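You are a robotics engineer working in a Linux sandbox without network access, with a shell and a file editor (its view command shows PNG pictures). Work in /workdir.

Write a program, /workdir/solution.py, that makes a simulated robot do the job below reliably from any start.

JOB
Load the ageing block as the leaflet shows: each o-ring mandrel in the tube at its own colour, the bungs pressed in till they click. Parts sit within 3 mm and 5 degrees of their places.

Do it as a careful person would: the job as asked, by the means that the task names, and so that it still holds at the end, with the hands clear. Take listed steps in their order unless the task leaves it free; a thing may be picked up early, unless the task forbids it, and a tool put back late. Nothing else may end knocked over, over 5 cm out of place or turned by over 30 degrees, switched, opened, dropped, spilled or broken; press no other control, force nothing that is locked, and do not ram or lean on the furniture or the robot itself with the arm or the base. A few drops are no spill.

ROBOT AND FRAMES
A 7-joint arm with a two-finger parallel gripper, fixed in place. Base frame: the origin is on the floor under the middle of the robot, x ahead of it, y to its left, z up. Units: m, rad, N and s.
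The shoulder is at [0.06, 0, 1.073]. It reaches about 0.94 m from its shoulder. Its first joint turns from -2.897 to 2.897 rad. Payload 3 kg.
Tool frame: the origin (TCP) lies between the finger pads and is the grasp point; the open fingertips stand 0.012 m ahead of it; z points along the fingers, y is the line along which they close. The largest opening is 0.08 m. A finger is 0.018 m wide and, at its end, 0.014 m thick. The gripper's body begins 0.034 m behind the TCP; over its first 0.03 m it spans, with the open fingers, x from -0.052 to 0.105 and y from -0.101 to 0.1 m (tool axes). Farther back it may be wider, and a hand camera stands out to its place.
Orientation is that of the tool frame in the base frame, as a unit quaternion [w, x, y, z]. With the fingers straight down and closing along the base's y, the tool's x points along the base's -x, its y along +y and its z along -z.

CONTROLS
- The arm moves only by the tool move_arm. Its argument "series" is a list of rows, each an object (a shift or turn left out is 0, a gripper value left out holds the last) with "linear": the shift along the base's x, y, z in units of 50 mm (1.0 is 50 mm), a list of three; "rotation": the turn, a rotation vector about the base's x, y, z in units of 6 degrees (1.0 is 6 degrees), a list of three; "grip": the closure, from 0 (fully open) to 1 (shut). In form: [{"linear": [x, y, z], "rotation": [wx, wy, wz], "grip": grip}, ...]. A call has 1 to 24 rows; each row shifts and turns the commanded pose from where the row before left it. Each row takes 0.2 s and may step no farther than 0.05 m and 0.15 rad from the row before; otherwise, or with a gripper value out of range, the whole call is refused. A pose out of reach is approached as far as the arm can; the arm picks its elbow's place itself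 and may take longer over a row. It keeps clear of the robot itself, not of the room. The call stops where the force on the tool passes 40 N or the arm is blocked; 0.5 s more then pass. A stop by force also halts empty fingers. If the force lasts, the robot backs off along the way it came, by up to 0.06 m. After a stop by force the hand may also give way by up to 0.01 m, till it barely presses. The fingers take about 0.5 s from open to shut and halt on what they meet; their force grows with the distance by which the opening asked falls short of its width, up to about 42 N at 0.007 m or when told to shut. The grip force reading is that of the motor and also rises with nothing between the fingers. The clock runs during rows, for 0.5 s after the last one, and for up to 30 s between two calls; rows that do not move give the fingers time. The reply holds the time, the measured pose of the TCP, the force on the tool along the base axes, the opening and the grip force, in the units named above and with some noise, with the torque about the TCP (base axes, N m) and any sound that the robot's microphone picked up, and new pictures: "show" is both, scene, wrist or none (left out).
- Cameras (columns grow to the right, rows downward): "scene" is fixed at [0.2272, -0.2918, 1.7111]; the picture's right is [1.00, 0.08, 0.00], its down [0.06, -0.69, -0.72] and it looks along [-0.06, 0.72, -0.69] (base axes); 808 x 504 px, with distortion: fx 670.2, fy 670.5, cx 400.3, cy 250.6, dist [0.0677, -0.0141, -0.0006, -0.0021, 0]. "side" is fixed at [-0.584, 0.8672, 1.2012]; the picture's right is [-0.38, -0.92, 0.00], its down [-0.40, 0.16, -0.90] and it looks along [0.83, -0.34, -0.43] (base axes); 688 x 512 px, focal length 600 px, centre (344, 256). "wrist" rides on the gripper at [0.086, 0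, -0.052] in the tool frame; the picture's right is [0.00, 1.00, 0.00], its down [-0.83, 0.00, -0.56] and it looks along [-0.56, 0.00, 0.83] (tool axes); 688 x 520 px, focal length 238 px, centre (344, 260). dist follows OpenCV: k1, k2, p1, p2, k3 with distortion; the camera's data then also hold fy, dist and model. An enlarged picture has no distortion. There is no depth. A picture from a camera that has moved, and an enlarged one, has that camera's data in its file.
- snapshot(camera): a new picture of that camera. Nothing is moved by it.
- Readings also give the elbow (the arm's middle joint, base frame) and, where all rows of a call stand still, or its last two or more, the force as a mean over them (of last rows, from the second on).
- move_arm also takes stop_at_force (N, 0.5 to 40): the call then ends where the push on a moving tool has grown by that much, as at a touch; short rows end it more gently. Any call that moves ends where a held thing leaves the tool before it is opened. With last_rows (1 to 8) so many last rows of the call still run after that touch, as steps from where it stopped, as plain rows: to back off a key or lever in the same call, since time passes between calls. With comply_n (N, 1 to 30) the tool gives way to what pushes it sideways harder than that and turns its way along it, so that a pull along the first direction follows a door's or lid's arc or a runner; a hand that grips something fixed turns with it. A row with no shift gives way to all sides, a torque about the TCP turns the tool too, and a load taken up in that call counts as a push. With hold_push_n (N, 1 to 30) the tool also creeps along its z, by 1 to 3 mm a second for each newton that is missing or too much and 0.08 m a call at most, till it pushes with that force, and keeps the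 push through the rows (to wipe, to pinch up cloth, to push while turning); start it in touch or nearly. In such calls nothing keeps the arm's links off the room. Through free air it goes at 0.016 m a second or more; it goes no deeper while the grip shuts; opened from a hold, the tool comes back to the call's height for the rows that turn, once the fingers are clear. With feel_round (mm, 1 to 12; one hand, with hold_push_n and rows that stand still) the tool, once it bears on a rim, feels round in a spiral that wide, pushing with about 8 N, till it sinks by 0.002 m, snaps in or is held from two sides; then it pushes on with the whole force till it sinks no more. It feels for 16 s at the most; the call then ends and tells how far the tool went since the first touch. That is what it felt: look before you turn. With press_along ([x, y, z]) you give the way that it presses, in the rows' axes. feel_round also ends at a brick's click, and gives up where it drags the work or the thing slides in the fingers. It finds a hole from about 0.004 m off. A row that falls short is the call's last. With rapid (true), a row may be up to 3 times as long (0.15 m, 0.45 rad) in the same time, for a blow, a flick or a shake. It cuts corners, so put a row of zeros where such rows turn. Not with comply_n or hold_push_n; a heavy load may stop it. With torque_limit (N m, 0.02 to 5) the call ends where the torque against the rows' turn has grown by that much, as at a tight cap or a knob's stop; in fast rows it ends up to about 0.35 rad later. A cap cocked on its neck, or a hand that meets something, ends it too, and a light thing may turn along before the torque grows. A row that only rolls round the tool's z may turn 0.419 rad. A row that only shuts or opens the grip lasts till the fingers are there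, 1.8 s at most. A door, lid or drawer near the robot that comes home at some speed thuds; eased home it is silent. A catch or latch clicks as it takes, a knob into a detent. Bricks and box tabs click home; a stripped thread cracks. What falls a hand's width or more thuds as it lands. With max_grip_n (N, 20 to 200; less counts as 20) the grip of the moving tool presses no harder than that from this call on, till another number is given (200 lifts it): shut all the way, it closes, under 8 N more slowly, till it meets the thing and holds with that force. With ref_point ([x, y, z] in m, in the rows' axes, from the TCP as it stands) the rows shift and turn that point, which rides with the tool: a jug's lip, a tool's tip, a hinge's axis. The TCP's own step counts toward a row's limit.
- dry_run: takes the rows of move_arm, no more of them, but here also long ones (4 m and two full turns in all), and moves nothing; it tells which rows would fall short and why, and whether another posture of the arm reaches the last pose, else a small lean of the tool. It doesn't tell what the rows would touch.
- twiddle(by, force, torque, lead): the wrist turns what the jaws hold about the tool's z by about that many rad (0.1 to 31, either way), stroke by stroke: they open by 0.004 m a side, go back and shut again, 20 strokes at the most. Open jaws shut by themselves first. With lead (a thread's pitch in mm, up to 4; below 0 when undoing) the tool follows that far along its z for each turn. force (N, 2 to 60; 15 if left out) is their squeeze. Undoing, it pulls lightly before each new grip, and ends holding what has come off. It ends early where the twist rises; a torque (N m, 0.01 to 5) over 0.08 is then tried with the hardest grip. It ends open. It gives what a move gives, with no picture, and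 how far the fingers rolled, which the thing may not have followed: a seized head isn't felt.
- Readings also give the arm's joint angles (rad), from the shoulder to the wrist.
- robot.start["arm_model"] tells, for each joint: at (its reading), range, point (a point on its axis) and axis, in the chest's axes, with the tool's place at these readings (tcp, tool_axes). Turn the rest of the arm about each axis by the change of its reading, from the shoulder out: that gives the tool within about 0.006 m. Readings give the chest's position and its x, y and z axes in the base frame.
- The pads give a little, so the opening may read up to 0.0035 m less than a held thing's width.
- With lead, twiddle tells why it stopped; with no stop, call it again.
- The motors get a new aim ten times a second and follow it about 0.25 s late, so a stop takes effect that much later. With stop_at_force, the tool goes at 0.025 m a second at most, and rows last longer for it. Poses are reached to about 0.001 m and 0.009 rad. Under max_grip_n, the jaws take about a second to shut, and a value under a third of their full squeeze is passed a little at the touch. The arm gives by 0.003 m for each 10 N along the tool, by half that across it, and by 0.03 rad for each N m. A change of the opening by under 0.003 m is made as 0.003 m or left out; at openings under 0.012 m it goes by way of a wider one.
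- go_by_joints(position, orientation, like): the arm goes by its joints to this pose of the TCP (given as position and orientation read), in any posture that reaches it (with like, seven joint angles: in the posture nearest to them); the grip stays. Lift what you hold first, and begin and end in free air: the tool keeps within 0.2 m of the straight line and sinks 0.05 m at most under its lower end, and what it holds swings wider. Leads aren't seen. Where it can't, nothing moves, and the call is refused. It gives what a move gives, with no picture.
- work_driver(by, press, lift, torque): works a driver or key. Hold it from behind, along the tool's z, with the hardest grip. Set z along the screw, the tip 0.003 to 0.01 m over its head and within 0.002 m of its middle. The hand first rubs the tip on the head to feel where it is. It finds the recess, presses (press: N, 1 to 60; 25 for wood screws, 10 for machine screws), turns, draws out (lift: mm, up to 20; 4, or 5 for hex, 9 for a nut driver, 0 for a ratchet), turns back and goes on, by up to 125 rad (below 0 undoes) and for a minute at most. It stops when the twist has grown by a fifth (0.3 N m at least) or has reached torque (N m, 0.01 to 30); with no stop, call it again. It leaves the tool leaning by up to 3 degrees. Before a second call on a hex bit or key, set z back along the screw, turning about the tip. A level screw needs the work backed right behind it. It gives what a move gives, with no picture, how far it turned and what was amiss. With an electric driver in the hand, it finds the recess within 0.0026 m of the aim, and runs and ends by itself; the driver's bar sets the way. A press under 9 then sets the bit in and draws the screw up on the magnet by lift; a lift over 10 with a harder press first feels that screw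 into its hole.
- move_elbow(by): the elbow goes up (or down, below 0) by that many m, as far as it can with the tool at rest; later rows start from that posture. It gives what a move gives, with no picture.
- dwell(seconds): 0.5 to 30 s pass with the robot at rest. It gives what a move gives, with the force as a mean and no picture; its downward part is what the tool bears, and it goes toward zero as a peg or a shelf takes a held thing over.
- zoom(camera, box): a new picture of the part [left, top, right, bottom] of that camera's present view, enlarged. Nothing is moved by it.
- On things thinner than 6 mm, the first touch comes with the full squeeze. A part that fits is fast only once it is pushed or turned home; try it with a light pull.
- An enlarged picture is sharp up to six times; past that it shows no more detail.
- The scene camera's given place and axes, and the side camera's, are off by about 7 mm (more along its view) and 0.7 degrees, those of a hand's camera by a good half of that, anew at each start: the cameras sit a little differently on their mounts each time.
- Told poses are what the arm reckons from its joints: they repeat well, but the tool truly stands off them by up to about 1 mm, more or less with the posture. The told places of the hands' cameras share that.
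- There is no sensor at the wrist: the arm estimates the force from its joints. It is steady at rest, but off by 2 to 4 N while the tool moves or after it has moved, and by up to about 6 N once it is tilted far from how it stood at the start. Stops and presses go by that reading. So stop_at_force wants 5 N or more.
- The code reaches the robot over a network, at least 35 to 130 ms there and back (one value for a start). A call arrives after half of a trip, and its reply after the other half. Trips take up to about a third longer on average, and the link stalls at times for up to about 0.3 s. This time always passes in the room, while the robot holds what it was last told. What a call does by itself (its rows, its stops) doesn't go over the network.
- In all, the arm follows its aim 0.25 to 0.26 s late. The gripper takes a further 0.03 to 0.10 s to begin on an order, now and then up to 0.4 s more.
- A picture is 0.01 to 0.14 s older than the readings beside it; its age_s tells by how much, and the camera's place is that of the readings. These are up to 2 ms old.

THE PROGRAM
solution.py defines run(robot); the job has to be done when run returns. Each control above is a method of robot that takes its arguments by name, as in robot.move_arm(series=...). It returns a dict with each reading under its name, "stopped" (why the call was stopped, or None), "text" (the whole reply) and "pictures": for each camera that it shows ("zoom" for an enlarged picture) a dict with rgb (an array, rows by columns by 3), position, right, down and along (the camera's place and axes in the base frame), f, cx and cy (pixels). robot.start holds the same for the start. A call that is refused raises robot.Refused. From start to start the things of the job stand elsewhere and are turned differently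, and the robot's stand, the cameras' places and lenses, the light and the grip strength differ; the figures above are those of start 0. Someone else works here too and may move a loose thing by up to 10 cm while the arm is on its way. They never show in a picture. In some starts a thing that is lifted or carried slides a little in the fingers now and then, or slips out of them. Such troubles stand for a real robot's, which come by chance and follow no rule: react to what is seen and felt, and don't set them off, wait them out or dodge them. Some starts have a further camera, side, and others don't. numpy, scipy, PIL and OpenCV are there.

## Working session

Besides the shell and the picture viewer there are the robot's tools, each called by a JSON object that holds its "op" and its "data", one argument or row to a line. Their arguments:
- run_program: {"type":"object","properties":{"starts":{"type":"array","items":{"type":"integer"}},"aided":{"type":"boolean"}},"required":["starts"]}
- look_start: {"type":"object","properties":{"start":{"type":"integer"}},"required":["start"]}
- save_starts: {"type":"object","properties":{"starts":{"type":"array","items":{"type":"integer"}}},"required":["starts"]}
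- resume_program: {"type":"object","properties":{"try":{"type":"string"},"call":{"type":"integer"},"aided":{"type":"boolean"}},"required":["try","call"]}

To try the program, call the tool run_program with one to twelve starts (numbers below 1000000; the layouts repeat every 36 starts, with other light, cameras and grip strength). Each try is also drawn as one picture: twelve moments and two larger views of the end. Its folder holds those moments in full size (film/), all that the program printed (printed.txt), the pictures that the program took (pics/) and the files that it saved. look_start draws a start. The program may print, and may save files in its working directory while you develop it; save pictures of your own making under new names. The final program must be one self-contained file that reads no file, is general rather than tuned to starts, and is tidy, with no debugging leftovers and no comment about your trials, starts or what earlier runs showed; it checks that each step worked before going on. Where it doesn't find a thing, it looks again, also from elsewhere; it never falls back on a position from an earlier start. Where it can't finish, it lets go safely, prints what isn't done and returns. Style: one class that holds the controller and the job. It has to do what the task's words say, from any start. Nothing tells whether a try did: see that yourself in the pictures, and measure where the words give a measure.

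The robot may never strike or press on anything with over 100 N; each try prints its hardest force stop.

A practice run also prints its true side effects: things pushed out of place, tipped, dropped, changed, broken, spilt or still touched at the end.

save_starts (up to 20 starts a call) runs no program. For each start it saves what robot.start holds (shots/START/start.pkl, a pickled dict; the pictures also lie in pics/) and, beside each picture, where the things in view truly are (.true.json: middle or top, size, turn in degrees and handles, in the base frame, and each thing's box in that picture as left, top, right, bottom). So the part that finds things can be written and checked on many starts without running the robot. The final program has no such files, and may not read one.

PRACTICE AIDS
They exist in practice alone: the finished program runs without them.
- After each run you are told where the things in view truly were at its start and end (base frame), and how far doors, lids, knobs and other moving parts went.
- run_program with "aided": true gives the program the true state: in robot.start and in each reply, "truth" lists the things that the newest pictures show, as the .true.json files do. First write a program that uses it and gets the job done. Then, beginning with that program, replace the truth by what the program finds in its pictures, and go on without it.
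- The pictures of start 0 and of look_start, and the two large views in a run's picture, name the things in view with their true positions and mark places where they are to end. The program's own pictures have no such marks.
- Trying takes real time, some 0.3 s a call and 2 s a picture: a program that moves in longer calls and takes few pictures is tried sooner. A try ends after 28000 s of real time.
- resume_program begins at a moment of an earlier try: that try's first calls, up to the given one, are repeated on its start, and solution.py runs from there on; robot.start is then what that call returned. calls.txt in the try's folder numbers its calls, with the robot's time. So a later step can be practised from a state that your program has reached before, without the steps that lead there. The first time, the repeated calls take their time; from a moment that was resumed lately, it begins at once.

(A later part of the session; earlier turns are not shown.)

```bash
cd /workdir && ls && wc -l src/* && cat src/10_head.py src/15_parts.py src/20_geom.py src/30_view.py src/35_hand.py
```

```text
dev
lay.py
mk.sh
pics
runs
shots
solution.py
src
src_old1
src_old2
start0
   86 src/10_head.py
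   52 src/15_parts.py
   56 src/20_geom.py
   93 src/30_view.py
   60 src/35_hand.py
  217 src/40_edges.py
  171 src/45_partfit.py
  173 src/50_spot.py
  115 src/55_plan.py
  701 src/60_ctrl.py
    2 src/90_run.py
 1726 total
"""Loads the tube ageing block: tubes, mandrels by colour, bungs, vent pipes.

Everything is located with the hand camera, which is first calibrated on the block.
Parts are found by their colours and measured by fitting their outlines to edges.
Grasps and paths are chosen against a model of the hand and of what stands on the bench.
A pose is a 4 x 4 matrix; a part's frame has its origin in the foot and z along its axis.
"""
import functools
import itertools
from types import SimpleNamespace as Record

import cv2
import numpy as np
from scipy.optimize import least_squares
from scipy.spatial.transform import Rotation

MM = 0.001
DEG = np.pi / 180
UP = np.array([0.0, 0.0, 1.0])

# The robot.
SHOULDER = np.array([0.06, 0.0, 1.073])
CAMERA_MOUNT = np.array([0.086, 0.0, -0.052])
FULL_OPENING = 80 * MM
FINGERTIP, FINGER_WIDTH = 12 * MM, 18 * MM
WRIST_BEHIND, WRIST_ASIDE, WRIST_REACH = 0.207, 0.088, 0.705
WRIST_RANGE = (-100 * DEG, 190 * DEG)
ROW_SHIFT, ROW_TURN = 35 * MM, 0.12
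GRASP_GAP, RELEASE_GAP = 16 * MM, 8 * MM
LEANS = np.array([0, 12, -12, 24, -24, 32, -32, 39, -39, 45, -45, 50, -50]) * DEG

# The bench's height only guides the first look; the views from above clear the leaflet by this height.
USUAL_BENCH_HEIGHT = 0.73
OVERHEAD = 0.31

# The block; its frame lies in the middle of its top, with x along the stations.
STATIONS = ("red", "black", "blue", "green")
BLOCK_SIZE = np.array([240, 75, 55]) * MM
STATION_X = (np.arange(4) - 1.5) * 57.2 * MM
HOLE_Y, HOLE_RADIUS, HOLE_DEPTH = 9 * MM, 16.8 * MM, 40 * MM
PATCH_Y, PATCH_SIZE = -23.5 * MM, np.array([38, 19]) * MM

# The leaflet's face: width, length up the slope, lean from the vertical.
LEAFLET_WIDTH, LEAFLET_LENGTH, LEAFLET_LEAN = 0.425, 0.303, 30 * DEG

# Which way each material's logarithmic RGB differs from a neutral grey.
TINTS = {
    "red": (0.8, -0.35, -0.45),
    "green": (-0.45, 0.8, -0.35),
    "blue": (-0.7, 0.0, 0.7),
    "black": (-0.4, -0.4, -0.4),
    "rubber": (0.6, 0.2, -0.8),
    "glass": (-0.8, 0.55, 0.25),
    "band": (0.5, 0.0, -0.5),
    "plain": (0.0, 0.0, 0.0),
}

# Colours as they differ from the bench's: brightness, red over green, yellow over blue; and their spread.
SHADE_AXES = np.array([[1 / 3, 1 / 3, 1 / 3], [1, -1, 0], [0.5, 0.5, -1]], np.float32)
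SHADES = {
    "bench": ((-0.05, 0.0, 0.0), (0.2, 0.035, 0.045)),
    "card": ((-0.2, 0.075, 0.135), (0.5, 0.04, 0.055)),
    "slate": ((-0.6, 0.02, 0.04), (0.3, 0.04, 0.045)),
    "glass": ((-0.55, -0.16, 0.02), (0.4, 0.07, 0.08)),
    "rubber": ((-0.25, 0.18, 0.44), (0.35, 0.08, 0.14)),
    "red": ((-0.8, 0.65, 0.52), (0.7, 0.25, 0.22)),
    "green": ((-0.9, -0.35, 0.2), (0.6, 0.17, 0.11)),
    "blue": ((-0.8, -0.22, -0.43), (0.6, 0.14, 0.2)),
    "black": ((-1.6, 0.05, 0.06), (0.55, 0.1, 0.1)),
}

# The square holders of tubes and pipes.
HOLDER_WIDTHS, HOLDER_HEIGHT = {"rack": 110 * MM, "stand": 70 * MM}, 22 * MM
RACK_PITCH, RACK_FLOOR, PIPE_PITCH = 62 * MM, 4 * MM, 46 * MM

# The grid on which views of the bench are compared.
CELL = 3 * MM

# Setting in: the sideways nudges to try, along the tool's x and y, and how far over its seat a bung is twisted.
NUDGES = np.array([(0, 0), (0, 0), (2, 0), (-2, 0), (0, 2), (0, -2), (4, 0), (-4, 0)]) * MM
TWIST_HEIGHT = 6 * MM

# The share of its width that a bung keeps where it gives in the grip.
BUNG_SQUASH = 0.81


def o_ring(height):
    """Profile corners of one ring on a mandrel, and of the stem above it."""
    corners = [(9 + 2.4 * np.sin(angle), height - 2.4 * np.cos(angle), "own") for angle in np.arange(-1, 8) * 30 * DEG]
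    return [(6.8, height - 1, "own"), *corners, (6.8, height + 1, "plain")]


# The parts are turned shapes, listed in the leaflet's order. A profile runs from the foot to the top:
# radius and height in mm, and the material from there on ("own" is a mandrel's colour).
# hold, width: how far from the foot the fingers take it, and how wide it is there.
# entry, seat: over the block's top, the rim that the foot passes and where the foot ends up.
# body, core: heights at which its shade shows, and within what radius.
# falls: the tilts in degrees at which it may lie. rights: those from which it stands up when let go.
KINDS = {
    "tube": Record(
        profile=[(0, 0, "glass"), (14, 0, "glass"), (15, 1.5, "glass"), (15, 73, "band"), (15, 79, "glass"),
                 (15, 85, "glass"), (0, 85, "glass")],
        length=85 * MM, radius=15 * MM, hold=76 * MM, width=30 * MM, entry=0.0, seat=-40 * MM,
        shade="glass", body=np.array([12, 30, 48, 66]) * MM, core=12 * MM,
        falls=(90, 180), rights=(0,)),
    "mandrel": Record(
        profile=[(0, 0, "plain"), (11, 0, "plain"), (12, 1, "plain"), (12, 4.5, "plain"), (6.8, 4.5, "plain"),
                 *o_ring(14.5), *o_ring(26.5), *o_ring(38.5), (6.8, 48, "own"), (6.95, 48.2, "own"),
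                 (6.95, 63, "own"), (6.05, 64, "own"), (0, 64, "own")],
        length=64 * MM, radius=12 * MM, hold=62 * MM, width=14 * MM, entry=45 * MM, seat=-36 * MM,
        shade=None, body=np.array([27, 39, 52, 62]) * MM, core=6 * MM,
        falls=(91,), rights=(0,)),
    "bung": Record(
        profile=[(0, 0, "rubber"), (11, 0, "rubber"), (12.7, 6, "rubber"), (12.7, 12.5, "rubber"),
                 (16.5, 12.5, "rubber"), (16.5, 23, "rubber"), (15.6, 24, "rubber"), (5.65, 24, "rubber"),
                 (4.4, 20, "rubber"), (4.4, 5, "rubber"), (0, 5, "rubber")],
        length=24 * MM, radius=16.5 * MM, hold=22 * MM, width=33 * MM, entry=45 * MM, seat=33 * MM,
        shade="rubber", body=np.array([22]) * MM, core=15 * MM,
        falls=(90, 70, 180), rights=(0, 10, 20)),
    "pipe": Record(
        profile=[(0, 0, "plain"), (3.2, 0, "plain"), (4, 1.2, "plain"), (4, 17, "plain"), (7, 17, "plain"),
                 (7, 28, "plain"), (4, 28, "plain"), (4, 62, "plain"), (2.9, 62, "black"), (2.9, 50, "black"),
                 (0, 50, "black")],
        length=62 * MM, radius=7 * MM, hold=52 * MM, width=8 * MM, entry=57 * MM, seat=40 * MM,
        shade="slate", body=np.array([23, 40, 55]) * MM, core=4 * MM,
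        falls=(93, 82), rights=()),
}



# The least edge support for a part seen from afar, from close by and in its seat; and by how much
# another pose in the fingers has to fit better to count as a slide.
SURE = {
    "tube": Record(afar=0.3, close=0.28, seated=0.3, slid=0.1),
    "mandrel": Record(afar=0.5, close=0.45, seated=0.27, slid=0.06),
    "bung": Record(afar=0.66, close=0.55, seated=0.5, slid=0.15),
    "pipe": Record(afar=0.36, close=0.5, seated=0.45, slid=0.1),
}
def make_pose(position, turn=(0.0, 0.0, 0.0)):
    """The pose with this position and rotation (a matrix or a rotation vector)."""
    pose = np.eye(4)
    pose[:3, :3] = turn if np.ndim(turn) == 2 else Rotation.from_rotvec(turn).as_matrix()
    pose[:3, 3] = position
    return pose


def raised(pose, height):
    return make_pose(UP * height) @ pose


def apply(pose, points):
    return np.asarray(points) @ pose[:3, :3].T + pose[:3, 3]


def unit(vectors):
    vectors = np.asarray(vectors, float)
    return vectors / (np.linalg.norm(vectors, axis=-1, keepdims=True) + 1e-12)


def wrap(angle):
    return (angle + np.pi) % (2 * np.pi) - np.pi


def heading(angle):
    return np.stack([np.cos(angle), np.sin(angle), np.zeros_like(angle)], axis=-1)


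def bearing(point):
    """The direction in which a point lies from the shoulder."""
    return np.arctan2(point[1] - SHOULDER[1], point[0] - SHOULDER[0])


def polar(point):
    """A point's bearing, and its level distance from the shoulder."""
    return bearing(point), np.hypot(*(point - SHOULDER)[:2])


def tool_axes(yaw, lean=0.0):
    """Fingers down and the camera towards yaw; a lean tips the fingers away from the camera."""
    x = heading(yaw)
    upright = np.column_stack([x, np.cross(-UP, x), -UP])
    return upright @ Rotation.from_rotvec([0, -lean, 0]).as_matrix()


def lattice(*axes):
    """All combinations of the given values, one to a row."""
    return np.stack(np.meshgrid(*axes, indexing="ij"), axis=-1).reshape(-1, len(axes))


def span(reach, step):
    count = int(round(reach / step))
    return np.arange(-count, count + 1) * step


def make_view(picture):
    """A picture with its camera; `log` holds the logarithm of its colours, `screens` the boxes that hide things."""
    return Record(
        log=np.log(picture["rgb"].astype(np.float32) + 12),
        eye=np.array(picture["position"], float),
        axes=np.array([picture["right"], picture["down"], picture["along"]], float),
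        focal=picture["f"],
        centre=np.array([picture["cx"], picture["cy"]]) - 0.5,
        radial=np.array(picture.get("dist", (0.0, 0.0)))[:2],
        tool=None,
        screens=[],
        slopes={},
    )


def project(view, points):
    """Pixel coordinates; far outside the picture for points behind the camera."""
    local = (points - view.eye) @ view.axes.T
    flat = local[..., :2] / np.maximum(local[..., 2:], 1e-3)
    if view.radial.any():
        r2 = np.minimum((flat**2).sum(-1, keepdims=True), 1.0)
        flat = flat * (1 + view.radial[0] * r2 + view.radial[1] * r2**2)
    return np.where(local[..., 2:] > 1e-3, flat * view.focal + view.centre, -1e4)


def pixel_size(view, point):
    return max((point - view.eye) @ view.axes[2], 0.02) / view.focal


def in_picture(view, pixels, margin=1):
    height, width = view.log.shape[:2]
    return ((pixels > margin) & (pixels < (width - 1 - margin, height - 1 - margin))).all(-1)


def sample(image, pixels):
    """The image's values at pixels of any shape; zero outside it."""
    flat = np.clip(pixels.reshape(-1, 2), -1e4, 1e4).astype(np.float32)
    padded = np.resize(flat, (len(flat) // 1024 + 1, 1024, 2))
    values = cv2.remap(image, padded, None, cv2.INTER_LINEAR)
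    return values.reshape(-1, *image.shape[2:])[: len(flat)].reshape(*pixels.shape[:-1], *image.shape[2:])


def ramp(value, low, high):
    return np.clip((value - low) / (high - low), 0, 1)


def peaks(score, floor, distance):
    """Indices of a map's local maxima over the floor, best first."""
    size = 2 * distance + 1
    tops = cv2.dilate(score.astype(np.float32), np.ones((size, size), np.uint8))
    found = np.argwhere((score.astype(np.float32) >= tops) & (score > floor))
    kept = []
    for index in found[np.argsort(-score[tuple(found.T)])]:
        if all(np.abs(index - other).max() > distance for other in kept):
            kept.append(index)
    return kept


def block_likeness(view, poses):
    """How well the four patches stand out, each in its colour, from a pale top at each pose."""
    inside = lattice([-11 * MM, 0, 11 * MM], [-3 * MM, 3 * MM], [0.0])
    beside = lattice([-27.5 * MM, 27.5 * MM], [-3 * MM, 3 * MM], [0.0])
    patches = lattice(STATION_X, [PATCH_Y], [0.0])[:, None] + np.vstack([inside, beside])
    points = np.einsum("nij,ksj->nksi", poses[:, :3, :3], patches) + poses[:, None, None, :3, 3]
    pixels = project(view, points)
    colours = sample(view.log, pixels)
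    step = colours[:, :, : len(inside)] - colours[:, :, len(inside):].mean(2, keepdims=True)
    tinted = (step * np.array([TINTS[name] for name in STATIONS])[:, None]).sum(-1)
    likeness = ramp(tinted, 0.05, 0.45) * ramp(-step.mean(-1), 0.1, 0.4)
    return (likeness.mean(2) * in_picture(view, pixels).all(2)).prod(1) ** 0.25


def spot_block(view, height):
    """The likeliest pose of the block's top in one picture, and its likeness."""
    xs = ys = span(1.0, 5 * MM)
    cells = lattice(xs, ys, [height])
    blueness = sample(view.log, project(view, cells)) @ TINTS["blue"]
    blueness = cv2.blur(blueness.reshape(len(xs), len(ys)).astype(np.float32), (3, 3))
    blueness -= cv2.blur(blueness, (15, 15))
    spots = [np.array([xs[i], ys[j], height]) for i, j in peaks(blueness, 0.1, 3)[:40]]
    blue_patch = make_pose([-STATION_X[STATIONS.index("blue")], -PATCH_Y, 0])
    turns = np.array([make_pose([0, 0, 0], UP * yaw) @ blue_patch for yaw in np.arange(0, 360, 2) * DEG])
    best = (0.0, None)
    for spot in spots:
        poses = np.concatenate([make_pose(spot + shift) @ turns for shift in lattice(*[span(4 * MM, 4 * MM)] * 2, [0])])
        likeness = block_likeness(view, poses)
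        if likeness.max() > best[0]:
            best = (likeness.max(), poses[likeness >= 0.98 * likeness.max()].mean(0))
    if best[1] is None:
        return best
    return best[0], make_pose(best[1][:3, 3], UP * np.arctan2(best[1][1, 0], best[1][0, 0]))


def make_box(pose, low, high):
    """A box by its corners in the frame of a pose; with rows of corners, several boxes."""
    return Record(pose=pose, low=np.array(low, float), high=np.array(high, float))


def hand_box(tool, opening, rows=slice(None)):
    """The hand as boxes, or some of them. The fingers come last."""
    gap = opening / 2 / MM
    boxes = np.array([
        [(-22, -102, -75), (22, 102, -34)],
        [(-33, -102, -122), (33, 102, -75)],
        [(-53, -18, -88), (-22, 18, -41)],
        [(65, -22, -88), (117, 22, -40)],
        [(22, -8, -102), (75, 8, -68)],
        [(-80, -85, -260), (80, 85, -104)],
        [(-11, gap, -34), (11, gap + 27, -14)],
        [(-11, -gap - 27, -34), (11, -gap, -14)],
        [(-10, gap, -14), (10, gap + 19, -5)],
        [(-10, -gap - 19, -14), (10, -gap, -5)],
        [(-9, gap, -5), (9, gap + 14, 12)],
        [(-9, -gap - 14, -5), (9, -gap, 12)],
    ]) * MM
    return make_box(tool, boxes[rows, 0], boxes[rows, 1])


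def tip_box(tool, opening):
    return hand_box(tool, opening, slice(-2, None))


def hand_view(picture, tool, opening, mount):
    """A view of the hand camera, placed by the tool's pose and the calibrated mount."""
    view = make_view(picture)
    view.tool, view.opening, view.told_axes = tool, opening, view.axes
    aim_view(view, mount)
    return view


def aim_view(view, mount):
    view.eye = apply(view.tool, CAMERA_MOUNT + mount[:3])
    view.axes = Rotation.from_rotvec(mount[3:]).as_matrix() @ view.told_axes


def hidden_by(view, box, points):
    """Which points have the box between them and the eye."""
    to_box = np.linalg.inv(box.pose)
    eye = apply(to_box, view.eye)
    rays = (apply(to_box, points) - eye)[..., None, :]
    rays = np.where(np.abs(rays) < 1e-9, 1e-9, rays)
    first, second = (box.low - eye) / rays, (box.high - eye) / rays
    enter, leave = np.minimum(first, second).max(-1), np.maximum(first, second).min(-1)
    return ((enter < leave) & (enter > 0) & (enter < 1)).any(-1)


def hidden_by_hand(view, points):
    if view.tool is None:
        return np.zeros(points.shape[:-1], bool)
    hand = hand_box(view.tool, view.opening + 3 * MM, [0, 6, 7, 8, 9, 10, 11])
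    return hidden_by(view, make_box(view.tool, hand.low - 1 * MM, hand.high + 1 * MM), points)
```

```bash
cd /workdir && cat src/40_edges.py src/45_partfit.py src/50_spot.py
```

```text
def make_edges(points, along, outward, tint, weight):
    """Edge samples: place, direction, the side to which the tint fades (no tint: any contrast)."""
    count = len(points)
    return Record(points=np.asarray(points, float), along=np.broadcast_to(along, (count, 3)),
                  outward=np.broadcast_to(outward, (count, 3)), tint=np.broadcast_to(tint, (count, 3)),
                  weight=np.broadcast_to(weight, (count,)))


def join_edges(groups):
    return Record(**{key: np.concatenate([vars(group)[key] for group in groups]) for key in vars(groups[0])})


def some_edges(edges, keep):
    return Record(**{key: value[keep] for key, value in vars(edges).items()})


def unhidden(view, edges, pose, floor=0.0):
    """The edges that are in the picture, not behind the hand or a screen and not under the height `floor`."""
    points = apply(pose, edges.points)
    shows = (points[:, 2] > floor) & in_picture(view, project(view, points), 4) & ~hidden_by_hand(view, points)
    for box in view.screens:
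        shows &= ~hidden_by(view, box, points)
    return some_edges(edges, shows)


def rectangle_edges(middle, size, count, tint, weight):
    """The border of a level rectangle, with so many samples to a side."""
    steps = np.linspace(-0.43, 0.43, count)[:, None]
    return join_edges([make_edges((outward / 2 + steps * np.cross(UP, outward)) * [*size, 0] + middle,
                                  np.cross(UP, outward), outward, tint, weight)
                       for outward in heading(np.arange(4) * 90 * DEG)])


def hole_edges(middle, radius, count, weight):
    radial = heading(np.linspace(0, 2 * np.pi, count, endpoint=False))
    return make_edges(middle + radial * radius, np.cross(UP, radial), radial, unit(TINTS["black"]), weight)


def block_edges(holes=range(4)):
    """The borders of the patches and of the given holes; with holes missing, that of the top as well."""
    groups = [rectangle_edges([x, PATCH_Y, 0], PATCH_SIZE, 9, unit(TINTS["black"]), 1.0) for x in STATION_X]
    groups += [hole_edges([STATION_X[index], HOLE_Y, 0], HOLE_RADIUS, 24, 0.5) for index in holes]
    if len(holes) < 4:
        groups.append(rectangle_edges(np.zeros(3), BLOCK_SIZE[:2], 20, np.zeros(3), 0.4))
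    return join_edges(groups)


def edge_normals(view, edges, pose):
    """Where the edges lie in the picture, and their outward normals there."""
    pixels = project(view, apply(pose, edges.points))
    along = unit(project(view, apply(pose, edges.points + 1e-4 * edges.along)) - pixels)
    normals = along[:, ::-1] * [1, -1]
    outward = project(view, apply(pose, edges.points + 1e-4 * edges.outward)) - pixels
    return pixels, normals * np.where((outward * normals).sum(-1, keepdims=True) < 0, -1, 1)


def contrast(view, blur, pixels, normals, tint):
    """The colour step across and along the expected edges, at a blur given in pixels."""
    blur = round(max(blur, 0.8) * 4) / 4
    if blur not in view.slopes:
        smooth = cv2.GaussianBlur(view.log, (0, 0), blur)
        gain = np.hypot(blur, 1.0) * 2.5 / 8
        view.slopes[blur] = [cv2.Sobel(smooth, -1, *order, scale=gain) for order in ((1, 0), (0, 1))]
    right, down = (sample(slope, pixels) for slope in view.slopes[blur])
    nx, ny = normals[..., :1].astype(np.float32), normals[..., 1:].astype(np.float32)
    tinted = tint.any(-1)
    steps = []
    for step in (-right * nx - down * ny, right * ny - down * nx):
        steps.append(np.where(tinted, np.einsum("...c,...c", step, tint.astype(np.float32)),
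                              0.4 * np.sqrt(np.einsum("...c,...c", step, step))))
    return np.maximum(steps[0], 0), steps[1]


def edge_support(view, edges, poses, blur):
    """For each of some nearby poses, the share of the edges that the picture bears out."""
    middle = poses[len(poses) // 2]
    _, normals = edge_normals(view, edges, middle)
    blur = blur / pixel_size(view, apply(middle, edges.points.mean(0)))
    shares = []
    for chunk in np.array_split(poses, len(poses) // 500 + 1):
        pixels = project(view, edges.points @ chunk[:, :3, :3].transpose(0, 2, 1) + chunk[:, None, :3, 3])
        across, along = contrast(view, blur, pixels, normals, edges.tint)
        shares.append(across**2 / (across**2 + 4 * along**2 + 0.04**2) @ edges.weight)
    return np.concatenate(shares) / edges.weight.sum()


def find_edges(view, edges, pose, reach):
    """The nearest strong edge within reach of each sample: pixels, normals and trust."""
    pixels, normals = edge_normals(view, edges, pose)
    size = pixel_size(view, apply(pose, edges.points.mean(0)))
    reach = max(reach / size, 1.5)
    steps = np.arange(-np.ceil(reach) - 1, np.ceil(reach) + 2)
    line = pixels[:, None] + steps[:, None] * normals[:, None]
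    across, along = contrast(view, 0.2 * MM / size, line, normals[:, None], edges.tint[:, None])
    before, here, after = across[:, :-2], across[:, 1:-1], across[:, 2:]
    trust = (here >= before) * (here > after) * here**2 / (here**2 + 4 * along[:, 1:-1] ** 2 + 0.05**2)
    best = (np.sqrt(here) * trust * np.exp(-((steps[1:-1] / reach) ** 2))).argmax(1)
    before, here, after, trust = (values[np.arange(len(best)), best] for values in (before, here, after, trust))
    offset = steps[1:-1][best] + np.clip(0.5 * (after - before) / (2 * here - before - after + 1e-9), -0.5, 0.5)
    trust = trust * edges.weight * in_picture(view, pixels, reach + 2)
    return pixels + offset[:, None] * normals, normals, trust


def shifted(pose, pivot, twists):
    """The pose moved by each twist: a shift, and a turn about the pivot."""
    moves = np.tile(np.eye(4), (len(twists), 1, 1))
    moves[:, :3, :3] = Rotation.from_rotvec(twists[:, 3:]).as_matrix()
    moves[:, :3, 3] = twists[:, :3] + pivot - moves[:, :3, :3] @ pivot
    return moves @ pose


def snap_to_edges(view, edges, pose, pivot, freedoms, reach):
    """Refines a pose; each row of `freedoms` is a twist of about the size that may be needed."""
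    start, amounts = pose, np.zeros(len(freedoms))
    size = pixel_size(view, pivot)
    for reach in np.geomspace(reach, 0.4 * MM, 4):
        found, normals, trust = find_edges(view, edges, pose, reach)
        scale = max(0.3 * reach, 0.4 * size)
        for _ in range(3):
            trials = shifted(start, pivot, (amounts + np.eye(len(amounts) + 1, len(amounts), -1) * 1e-3) @ freedoms)
            gaps = np.array([((project(view, apply(trial, edges.points)) - found) * normals).sum(1) for trial in trials])
            gaps *= size
            slopes = (gaps[1:] - gaps[0]) * 1e3
            weighted = slopes * trust / (1 + (gaps[0] / scale) ** 2) ** 2 / (0.7 * MM) ** 2
            amounts = amounts - np.linalg.solve(weighted @ slopes.T + np.eye(len(amounts)), weighted @ gaps[0] + amounts)
        pose = shifted(start, pivot, amounts[None] @ freedoms)[0]
    return pose


def shift_along(direction, amount):
    return np.r_[np.asarray(direction) * amount, 0.0, 0.0, 0.0]


def turn_about(axis, amount):
    return np.r_[0.0, 0.0, 0.0, np.asarray(axis) * amount]


def best_fit(fits):
    """Of some pairs of a pose and its edge support, that with the most support."""
    return max(fits, key=lambda fit: fit[1])


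def fit_pose(view, edges_at, pose, sweep, freedoms, step=1 * MM):
    """Searches the twists in `sweep` round a pose and refines the best: (pose, edge support)."""
    edges = edges_at(pose)
    if len(edges.points) < 20:
        return pose, 0.0
    pivot = apply(pose, edges.points.mean(0))
    poses = shifted(pose, pivot, sweep)
    sparse = some_edges(edges, slice(None, None, len(edges.points) // 200 + 1))
    support = edge_support(view, sparse, poses, 0.5 * step)
    ends = edges.points[[edges.points[:, 2].argmin(), edges.points[:, 2].argmax()]]
    places = (ends @ poses[:, :3, :3].transpose(0, 2, 1) + poses[:, None, :3, 3])
    pixels = project(view, places)
    best = (pose, 0.0)
    for _ in range(3):
        index = support.argmax()
        if support[index] <= 0:
            break
        edges = edges_at(poses[index])
        if len(edges.points) >= 20:
            pivot = apply(poses[index], edges.points.mean(0))
            fitted = snap_to_edges(view, edges, poses[index], pivot, freedoms, 1.2 * step)
            best = best_fit([best, (fitted, edge_support(view, edges, fitted[None], 0.25 * MM)[0])])
        support[np.abs(pixels - pixels[index]).max((1, 2)) * pixel_size(view, pivot) < 1.5 * step] = 0
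    return best


LEVEL_FREEDOMS = np.array([shift_along([1, 0, 0], 3 * MM), shift_along([0, 1, 0], 3 * MM)])


def level_sweep(reach, step=1 * MM):
    return lattice(span(reach, step), span(reach, step), *[[0.0]] * 4)


def fit_block(view, pose, reach, holes=range(4), loose=False):
    """The block's pose from a picture; `loose` also frees its height, for an uncalibrated camera."""
    edges = unhidden(view, block_edges(holes), pose)
    step = max(reach / 8, 1 * MM)
    sweep = lattice(span(reach, step), span(reach, step), [0], [0], [0], span(reach * 4, step * 8))
    freedoms = [*LEVEL_FREEDOMS, turn_about(UP, 2 * DEG)] + [shift_along(UP, 5 * MM)] * loose
    return fit_pose(view, lambda _: edges, pose, sweep, np.array(freedoms), step * (1 + loose))


def calibrate(views, poses):
    """The camera's mount correction and the block's pose, from views of the block and its pose in each."""
    edges = block_edges()
    first = make_pose(np.median([pose[:3, 3] for pose in poses], axis=0), poses[0][:3, :3])
    prior = np.array([4 * MM] * 3 + [0.7 * DEG] * 3 + [20 * MM] * 3 + [3 * DEG])

    def unpack(values):
        values = values * prior
        return values[:6], make_pose(values[6:9] + first[:3, 3], UP * values[9]) @ make_pose([0, 0, 0], first[:3, :3])

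    def gaps(values):
        mount, block = unpack(values)
        result = []
        for view, (found, normals, trust) in zip(views, sightings):
            aim_view(view, mount)
            gap = ((project(view, apply(block, edges.points)) - found) * normals).sum(1)
            result.append(gap * np.sqrt(trust) * pixel_size(view, block[:3, 3]) / (0.5 * MM))
        return np.concatenate(result + [values])

    values = np.zeros(len(prior))
    for reach in (1.5 * MM, 1 * MM, 0.6 * MM):
        sightings = []
        for view, pose in zip(views, poses):
            found, normals, trust = find_edges(view, edges, pose, reach)
            sightings.append((found, normals, trust * ~hidden_by_hand(view, apply(pose, edges.points))))
        values = least_squares(gaps, values, loss="soft_l1", f_scale=0.5).x
        mount, block = unpack(values)
        poses = [block] * len(views)
        for view in views:
            aim_view(view, mount)
    return mount, block


def make_part(kind, pose, colour=None):
    """`station` is set once the part is in the block."""
    return Record(kind=kind, colour=colour, pose=pose, station=None, score=0.0)


def lowest_point(kind, tilt):
    """How far a part that is tilted so far reaches over its foot's middle; negative for under it."""
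    return min(height * np.cos(tilt) - radius * abs(np.sin(tilt)) for radius, height, _ in KINDS[kind].profile) * MM


def rest_pose(kind, point, tilt, yaw):
    """The pose of a part that rests on a level top with its middle over a point, tilted towards yaw."""
    pose = make_pose([0, 0, 0], UP * yaw) @ make_pose([0, 0, 0], [0, tilt, 0])
    pose[:3, 3] = point - pose[:3, 2] * [1, 1, 0] * KINDS[kind].length / 2 - UP * lowest_point(kind, tilt)
    return pose


def part_box(kind, pose):
    radius = KINDS[kind].radius
    return make_box(pose, [[-radius, -radius, 0.0]], [[radius, radius, KINDS[kind].length]])


def axis_point(part, height):
    return apply(part.pose, [0, 0, height])


def middle_of(part):
    return axis_point(part, KINDS[part.kind].length / 2)


def top_of(part):
    return axis_point(part, KINDS[part.kind].length)


def tilt_of(pose):
    return np.arccos(np.clip(pose[2, 2], -1, 1))


def is_lying(pose):
    return abs(pose[2, 2]) < 0.8


def yaw_of(pose):
    return np.arctan2(-pose[0, 1], pose[1, 1])


@functools.cache
def section(kind):
    """A part's cross-section as a mask, by height and radius in steps of 0.1 mm, slightly shrunk."""
    corners = np.array([corner[:2] for corner in KINDS[kind].profile]) * 10 + [0, 10]
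    mask = cv2.fillPoly(np.zeros((900, 200), np.uint8), [np.round(corners).astype(np.int32)], 1)
    return cv2.erode(mask, np.ones((5, 5), np.uint8)).astype(bool)


def meets_part(kind, points, rays):
    """Which rays, from points in the part's frame, run into the part."""
    ways = points[:, None] + unit(rays)[:, None] * np.geomspace(0.6 * MM, 50 * MM, 40)[:, None]
    rows = np.clip(ways[..., 2] * 1e4 + 10.5, 0, 899).astype(int)
    columns = np.clip(np.hypot(ways[..., 0], ways[..., 1]) * 1e4 + 0.5, 0, 199).astype(int)
    return section(kind)[rows, columns].any(1)


def part_edges(part, eye):
    """The edges of a part that show from an eye given in the part's frame."""
    profile = KINDS[part.kind].profile
    corners = np.array([corner[:2] for corner in profile]) * MM
    tints = [np.array(TINTS[part.colour if corner[2] == "own" else corner[2]]) for corner in profile]
    runs = unit(np.diff(corners, axis=0))
    distance, towards = np.hypot(*eye[:2]) + 1e-9, np.arctan2(eye[1], eye[0])
    grazing = corners[:-1, 0] * runs[:, 1] + (eye[2] - corners[:-1, 1]) * runs[:, 0]
    outlines, creases = [], []

    def swept(section_points, radial):
        return radial * section_points[..., :1] + UP * section_points[..., 1:]

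    for index, run in enumerate(runs):
        length = np.linalg.norm(corners[index + 1] - corners[index])
        if abs(grazing[index]) < abs(run[1]) * distance and length > 2 * MM and run[1] > 0:
            shares = np.linspace(0.08, 0.92, int(length / (1.5 * MM)) + 1)[:, None]
            for side in (-1, 1):
                radial = heading(towards + side * np.arccos(grazing[index] / (run[1] * distance)))
                points = swept(corners[index] + shares * length * run, radial)
                outlines.append(make_edges(points, swept(run, radial), radial, unit(tints[index]), 1.0))
        if index == 0:
            continue
        angles = np.linspace(-np.pi, np.pi, max(int(corners[index, 0] / (0.22 * MM)), 28), endpoint=False)
        radial = heading(towards + angles)
        points, along = swept(corners[index], radial), np.cross(UP, radial)
        before, after = (runs[i, 1] * distance * np.cos(angles) > grazing[i] for i in (index - 1, index))
        bend = runs[index - 1, 0] * run[1] - runs[index - 1, 1] * run[0]
        rim = make_edges(points, along, swept(run, radial), unit(tints[index - 1] - tints[index]), 1.0)
        if rim.tint.any() or bend > 0.6:
            creases.append(some_edges(rim, before & after))
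        if rim.tint.any() and part.kind == "tube":
            creases.append(some_edges(make_edges(points, along, UP, np.zeros(3), 0.5), ~before & ~after))
        if bend > 0:
            for facing, outward, tint in ((before & ~after, runs[index - 1], tints[index - 1]),
                                          (after & ~before, -run, tints[index])):
                outlines.append(some_edges(make_edges(points, along, swept(outward, radial), unit(tint), 1.0), facing))
    outline = join_edges(outlines)
    outline.tint[meets_part(part.kind, outline.points, outline.points - eye)] = 0
    edges = join_edges([outline] + creases)
    if part.kind == "tube":
        return edges
    return some_edges(edges, ~meets_part(part.kind, edges.points, eye - edges.points))


def visible_edges(view, part, pose, floor=0.0, squash=1.0):
    """A part's edges in a view, leaving out those under the height `floor` or behind the hand.

    `squash` is the share of its width that the fingers leave it.
    """
    across = pose[:3, :3].T @ view.tool[:3, 1]
    shape = np.eye(3) - (1 - squash) * np.outer(across, across)
    edges = part_edges(part, np.linalg.solve(shape, apply(np.linalg.inv(pose), view.eye)))
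    edges.points, edges.along = edges.points @ shape, edges.along @ shape
    return unhidden(view, edges, pose, floor)


def fit_resting(view, part, reach, floor=0.0, rise=0.3 * MM, lean=0.2 * DEG):
    """A part's pose near where it is believed to be; `rise` and `lean` are the doubts about it."""
    lying = is_lying(part.pose)
    freedoms = [*LEVEL_FREEDOMS, shift_along(UP, rise), turn_about(part.pose[:3, 1], lean + 2 * DEG * lying),
                turn_about(UP, 5 * DEG) if lying else turn_about(part.pose[:3, 0], lean)]
    step = max(0.8 * MM, pixel_size(view, middle_of(part)) * 1.5)
    turns = span(2.5 * reach / KINDS[part.kind].length * lying, 3 * step / KINDS[part.kind].length)
    sweep = lattice(span(reach, step), span(reach, step), span(rise // MM * MM, 1 * MM), [0], [0], turns)
    return fit_pose(view, lambda pose: visible_edges(view, part, pose, floor), part.pose, sweep, np.array(freedoms), step)


def fit_seated(view, part, block, rise=0.3 * MM):
    """The pose of a part in the block, from what shows of it over the thing that it sits in."""
    floor = block[2, 3] + (0.0 if part.kind == "mandrel" else KINDS[part.kind].entry)
    return fit_resting(view, part, 2.5 * MM, floor, rise, 0.5 * DEG)


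def fit_held(view, part, grip, across, along, swing):
    """The pose of a part in the fingers, near the pose `grip` in the tool frame.

    The pads leave it free in their plane: to shift across and along its axis, and to swing, by up to these amounts.
    """
    pose = view.tool @ grip
    x, y, z = pose[:3, :3].T
    twists = np.array([shift_along(x, 1.0), shift_along(z, 1.0), turn_about(y, 1.0)])
    sweep = lattice(span(across, 1 * MM), span(along, 1 * MM), span(swing, 2 * MM / KINDS[part.kind].length)) @ twists
    doubts = np.minimum([[across], [along / 4], [swing / 4]], [[2 * MM], [2 * MM], [3 * DEG]])
    freedoms = np.array([*twists * doubts, shift_along(y, 0.5 * MM), turn_about(x, 0.3 * DEG)])
    return best_fit(fit_pose(view, functools.partial(visible_edges, view, part, squash=squash), pose, sweep, freedoms)
                    for squash in (1.0, BUNG_SQUASH)[: 1 + (part.kind == "bung")])


def between_pads(grip):
    """A part's pose in the tool frame once the pads have squared and centred it."""
    axis = unit(grip[:3, 2] * [1, 0, 1])
    return make_pose(grip[:3, 3] * [1, 0, 1], np.column_stack([np.cross([0, 1, 0], axis), [0, 1, 0], axis]))


def follow_grip(view, part, grip):
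    """The held part's pose in the tool frame, which was `grip`; a slide counts only if it fits clearly better."""
    fits = [fit_held(view, part, grip, 3 * MM, 0.4 * MM, 1 * DEG)]
    for slide, doubt in ((4 * MM, 0.0), (14 * MM, 0.03)):
        pose, support = fit_held(view, part, grip, slide, slide, slide * 2 * DEG / MM)
        fits.append((pose, support - SURE[part.kind].slid - doubt))
    return np.linalg.inv(view.tool) @ best_fit(fits)[0]


def plumb(tool, grip, foot):
    """The tool's pose, turned no more than needed, that has the held part upright with its foot at a point."""
    return make_pose(foot, UP * yaw_of(tool @ grip)) @ np.linalg.inv(grip)


def block_box(pose):
    return make_box(pose, BLOCK_SIZE * [-0.5, -0.5, -1], BLOCK_SIZE * [0.5, 0.5, 0])


def leaflet_box(x, y, yaw, bench):
    """The leaflet's face, by the middle of its lower edge and the way it looks."""
    pose = make_pose([x, y, bench], UP * yaw) @ make_pose([0, 0, 0], [0, -LEAFLET_LEAN, 0])
    return make_box(pose, [-3 * MM, -LEAFLET_WIDTH / 2, 0], [0, LEAFLET_WIDTH / 2, LEAFLET_LENGTH])


def holder_box(name, pose):
    half = HOLDER_WIDTHS[name] / 2
    return make_box(pose, [-half, -half, 0], [half, half, HOLDER_HEIGHT])


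def box_distance(box, points):
    local = apply(np.linalg.inv(box.pose), points)
    return np.linalg.norm(local - np.clip(local, box.low, box.high), axis=-1)


def open_pixels(view, boxes):
    """A mask of the picture: one where neither the hand nor one of the boxes shows."""
    height, width = view.log.shape[:2]
    pixels = lattice(np.arange(0, height, 4), np.arange(0, width, 4))[:, ::-1] + 1.5
    ends = view.eye + np.c_[(pixels - view.centre) / view.focal, np.ones(len(pixels))] @ view.axes
    covered = hidden_by_hand(view, ends)
    for box in boxes:
        covered |= hidden_by(view, box, ends)
    mask = (~covered).reshape(-1, (width + 3) // 4).astype(np.float32)
    return cv2.resize(mask, None, fx=4, fy=4)[:height, :width]


def bench_colour(views, block):
    """The colour of the bench: the palest and bluest of what lies round the block."""
    points = apply(block, lattice(span(0.2, 0.01), span(0.12, 0.01), [-BLOCK_SIZE[2]]))
    colours = []
    for view in views:
        pixels = project(view, points)
        colours.append(sample(view.log, pixels)[sample(open_pixels(view, [block_box(block)]), pixels) > 0.99])
    colours = np.concatenate(colours)
    paleness = colours @ SHADE_AXES.T @ [1, -3, -3]
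    return np.median(colours[paleness > np.percentile(paleness, 60)], axis=0)


def shade_map(view, bench, name):
    """How much each pixel is of the named shade, from 0 to 1."""
    middle, spread = (np.array(values, np.float32) for values in SHADES[name])
    off = ((cv2.GaussianBlur(view.log, (0, 0), 0.8) - bench) @ SHADE_AXES.T - middle) / spread
    return 1 / (1 + np.einsum("...c,...c", off, off) ** 2 / 2)


def spot_leaflet(views, bench, block):
    """The leaflet's face, found by the step from card to anything else along its outline."""
    height = block[2, 3] - BLOCK_SIZE[2]
    masks = [open_pixels(view, [block_box(block)]) for view in views]
    layers = [np.dstack([shade_map(view, bench, "card") * mask, mask]) for view, mask in zip(views, masks)]
    across, upward = np.linspace(-0.47, 0.47, 10) * LEAFLET_WIDTH, np.linspace(0.05, 0.95, 6) * LEAFLET_LENGTH
    sides = [(lattice([0], across, [0]), -UP), (lattice([0], across, [LEAFLET_LENGTH]), UP)]
    sides += [(lattice([0], [side * LEAFLET_WIDTH / 2], upward), [0, side, 0]) for side in (-1, 1)]
    best = np.array([*block[:2, 3] + heading(bearing(block[:3, 3]))[:2] * 0.1, bearing(block[:3, 3]) + np.pi])
    for reach, step, swing in ((0.3, 20 * MM, 75 * DEG), (24 * MM, 6 * MM, 9 * DEG), (6 * MM, 2 * MM, 2 * DEG)):
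        border = [np.vstack([points + side * 0.8 * step * np.array(out) for points, out in sides]) for side in (-1, 1)]
        places = lattice(span(reach, step), span(reach, step), [0])
        scores = {}
        for yaw in best[2] + span(swing, step / 0.2):
            points = apply(leaflet_box(*best[:2], yaw, height).pose, np.array(border)) + places[:, None, None]
            steps = 0
            for view, layer in zip(views, layers):
                inside, outside = sample(layer, project(view, points)).transpose(1, 0, 2, 3)
                steps = steps + (inside[..., 0] * outside[..., 1] - outside[..., 0] * inside[..., 1]).mean(1) / len(views)
            scores[(*best[:2] + places[steps.argmax(), :2], yaw)] = steps.max()
        best = np.array(max(scores, key=scores.get))
    return leaflet_box(*best, height)


def make_chart(views, bench, middle, reach, height, boxes):
    """Views of the bench, to be laid over one another on a grid; what the boxes hide doesn't count."""
    steps = span(reach, CELL)
    return Record(views=views, bench=bench, cells=lattice(steps, steps, [0]).reshape(len(steps), -1, 3)
                  + [*middle[:2], height], masks=[open_pixels(view, boxes) for view in views])


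def agreement(chart, name, heights):
    """For each cell, how well all views show a shade at these heights over it."""
    total, weight = 0.0, 1e-6
    for view, mask in zip(chart.views, chart.masks):
        layer = np.dstack([np.log(shade_map(view, chart.bench, name) + 0.3) * mask, mask])
        for height in heights:
            values = sample(layer, project(view, chart.cells + UP * height))
            total, weight = total + values[..., 0], weight + values[..., 1]
    return (np.exp(total / weight) - 0.3) * ramp(weight / len(heights), 0.2, 0.8)


def stands_out(level, distance, radius, rim):
    """A map's mean where `distance` is under the radius, less its mean in a rim round that."""
    inside, around = distance <= radius, (distance > radius + CELL) & (distance <= radius + CELL + rim)
    return cv2.filter2D(level.astype(np.float32), -1, inside / inside.sum() - around / around.sum())


def confirm(views, edges_in, pose, pivot, sweep):
    """The twist of a pose that the edges in all views bear out best: (pose, edge support)."""
    poses = shifted(pose, pivot, sweep)
    total, weight = 0.0, 1e-6
    for view in views:
        edges = edges_in(view)
        if len(edges.points) >= 10:
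            share = edges.weight.sum() / np.linalg.norm(pivot - view.eye) ** 2
            sparse = some_edges(edges, slice(None, None, len(edges.points) // 120 + 1))
            total, weight = total + share * edge_support(view, sparse, poses, 1 * MM), weight + share
    support = np.broadcast_to(total / weight, len(poses))
    return poses[support.argmax()], support.max()


def confirm_part(views, part, reach, floor=0.0):
    """Moves a part to where the views show it best, and notes their support as its score."""
    turns = span(12 * DEG * is_lying(part.pose), 4 * DEG)
    sweep = lattice(span(reach, 1.5 * MM), span(reach, 1.5 * MM), [0], [0], [0], turns)
    part.pose, part.score = confirm(views, lambda view: visible_edges(view, part, part.pose, floor), part.pose,
                                    middle_of(part), sweep)
    return part


def spot_standing(chart, kind, colour):
    """The upright parts of a kind that the views suggest by their shade, each with its edge support."""
    model = KINDS[kind]
    level = agreement(chart, colour or model.shade, model.body)
    score = stands_out(level, np.hypot(*np.meshgrid(span(0.04, CELL), span(0.04, CELL))), model.core, 9 * MM)
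    parts = [make_part(kind, make_pose(chart.cells[i, j]), colour) for i, j in peaks(score, 0.07, 5)[:14]]
    return [confirm_part(chart.views, part, 21 * MM if kind == "tube" else 9 * MM) for part in parts]


def spot_fallen(chart, kind, colour, is_free):
    """The fallen parts of a kind that the views suggest at points that are free, each with its edge support."""
    model = KINDS[kind]
    level = agreement(chart, colour or model.shade, [model.radius])
    x, y = np.meshgrid(span(0.07, CELL), span(0.07, CELL), indexing="ij")
    yaws, half = np.arange(0, 180, 10) * DEG, max(model.length / 2 - model.core, 0)
    scores = np.array([stands_out(level, np.hypot(np.maximum(np.abs(x * np.cos(yaw) + y * np.sin(yaw)) - half, 0),
                                                  y * np.cos(yaw) - x * np.sin(yaw)), model.core, 9 * MM) for yaw in yaws])
    parts = []
    for i, j in [cell for cell in peaks(scores.max(0), 0.05, 6)[:40] if is_free(chart.cells[tuple(cell)])][:5]:
        turns = yaws[scores[:, i, j].argmax()] + np.arange(0, 360, 180 if half else 24) * DEG
        for tilt in model.falls:
            for yaw in turns[: 1 if tilt == 180 else None]:
                part = make_part(kind, rest_pose(kind, chart.cells[i, j], tilt * DEG, yaw), colour)
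                parts.append(confirm_part(chart.views, part, 12 * MM if half else 6 * MM))
    return parts


def holder_edges(name):
    """The border of a holder's top, and the holes of the rack."""
    holes = lattice(*[[-RACK_PITCH / 2, RACK_PITCH / 2]] * 2, [HOLDER_HEIGHT]) if name == "rack" else []
    return join_edges([rectangle_edges(UP * HOLDER_HEIGHT, [HOLDER_WIDTHS[name]] * 2, 14, np.zeros(3), 1.0)]
                      + [hole_edges(middle, 16 * MM, 12, 1.0) for middle in holes])


def spot_holder(chart, name, taken):
    """A square holder that is clear of the boxes in `taken`, or None."""
    level = agreement(chart, "slate", [HOLDER_HEIGHT])
    x, y = np.meshgrid(span(0.1, CELL), span(0.1, CELL), indexing="ij")
    yaws = np.arange(0, 90, 5) * DEG
    distances = [np.maximum(np.abs(x * np.cos(yaw) + y * np.sin(yaw)), np.abs(y * np.cos(yaw) - x * np.sin(yaw)))
                 for yaw in yaws]
    scores = np.array([stands_out(level, distance, HOLDER_WIDTHS[name] / 2, 12 * MM) for distance in distances])
    edges = holder_edges(name)
    sweep = lattice(span(12 * MM, 2 * MM), span(12 * MM, 2 * MM), [0], [0], [0], span(12 * DEG, 3 * DEG))
    best = (None, 0.45)
    for i, j in peaks(scores.max(0), 0.1, 8)[:8]:
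        start = make_pose(chart.cells[i, j], UP * yaws[scores[:, i, j].argmax()])
        pose, support = confirm(chart.views, lambda view: unhidden(view, edges, start), start, start[:3, 3], sweep)
        if support > best[1] and all(box_distance(box, pose[:3, 3]) > 25 * MM for box in taken):
            best = (holder_box(name, pose), support)
    return best[0]
```

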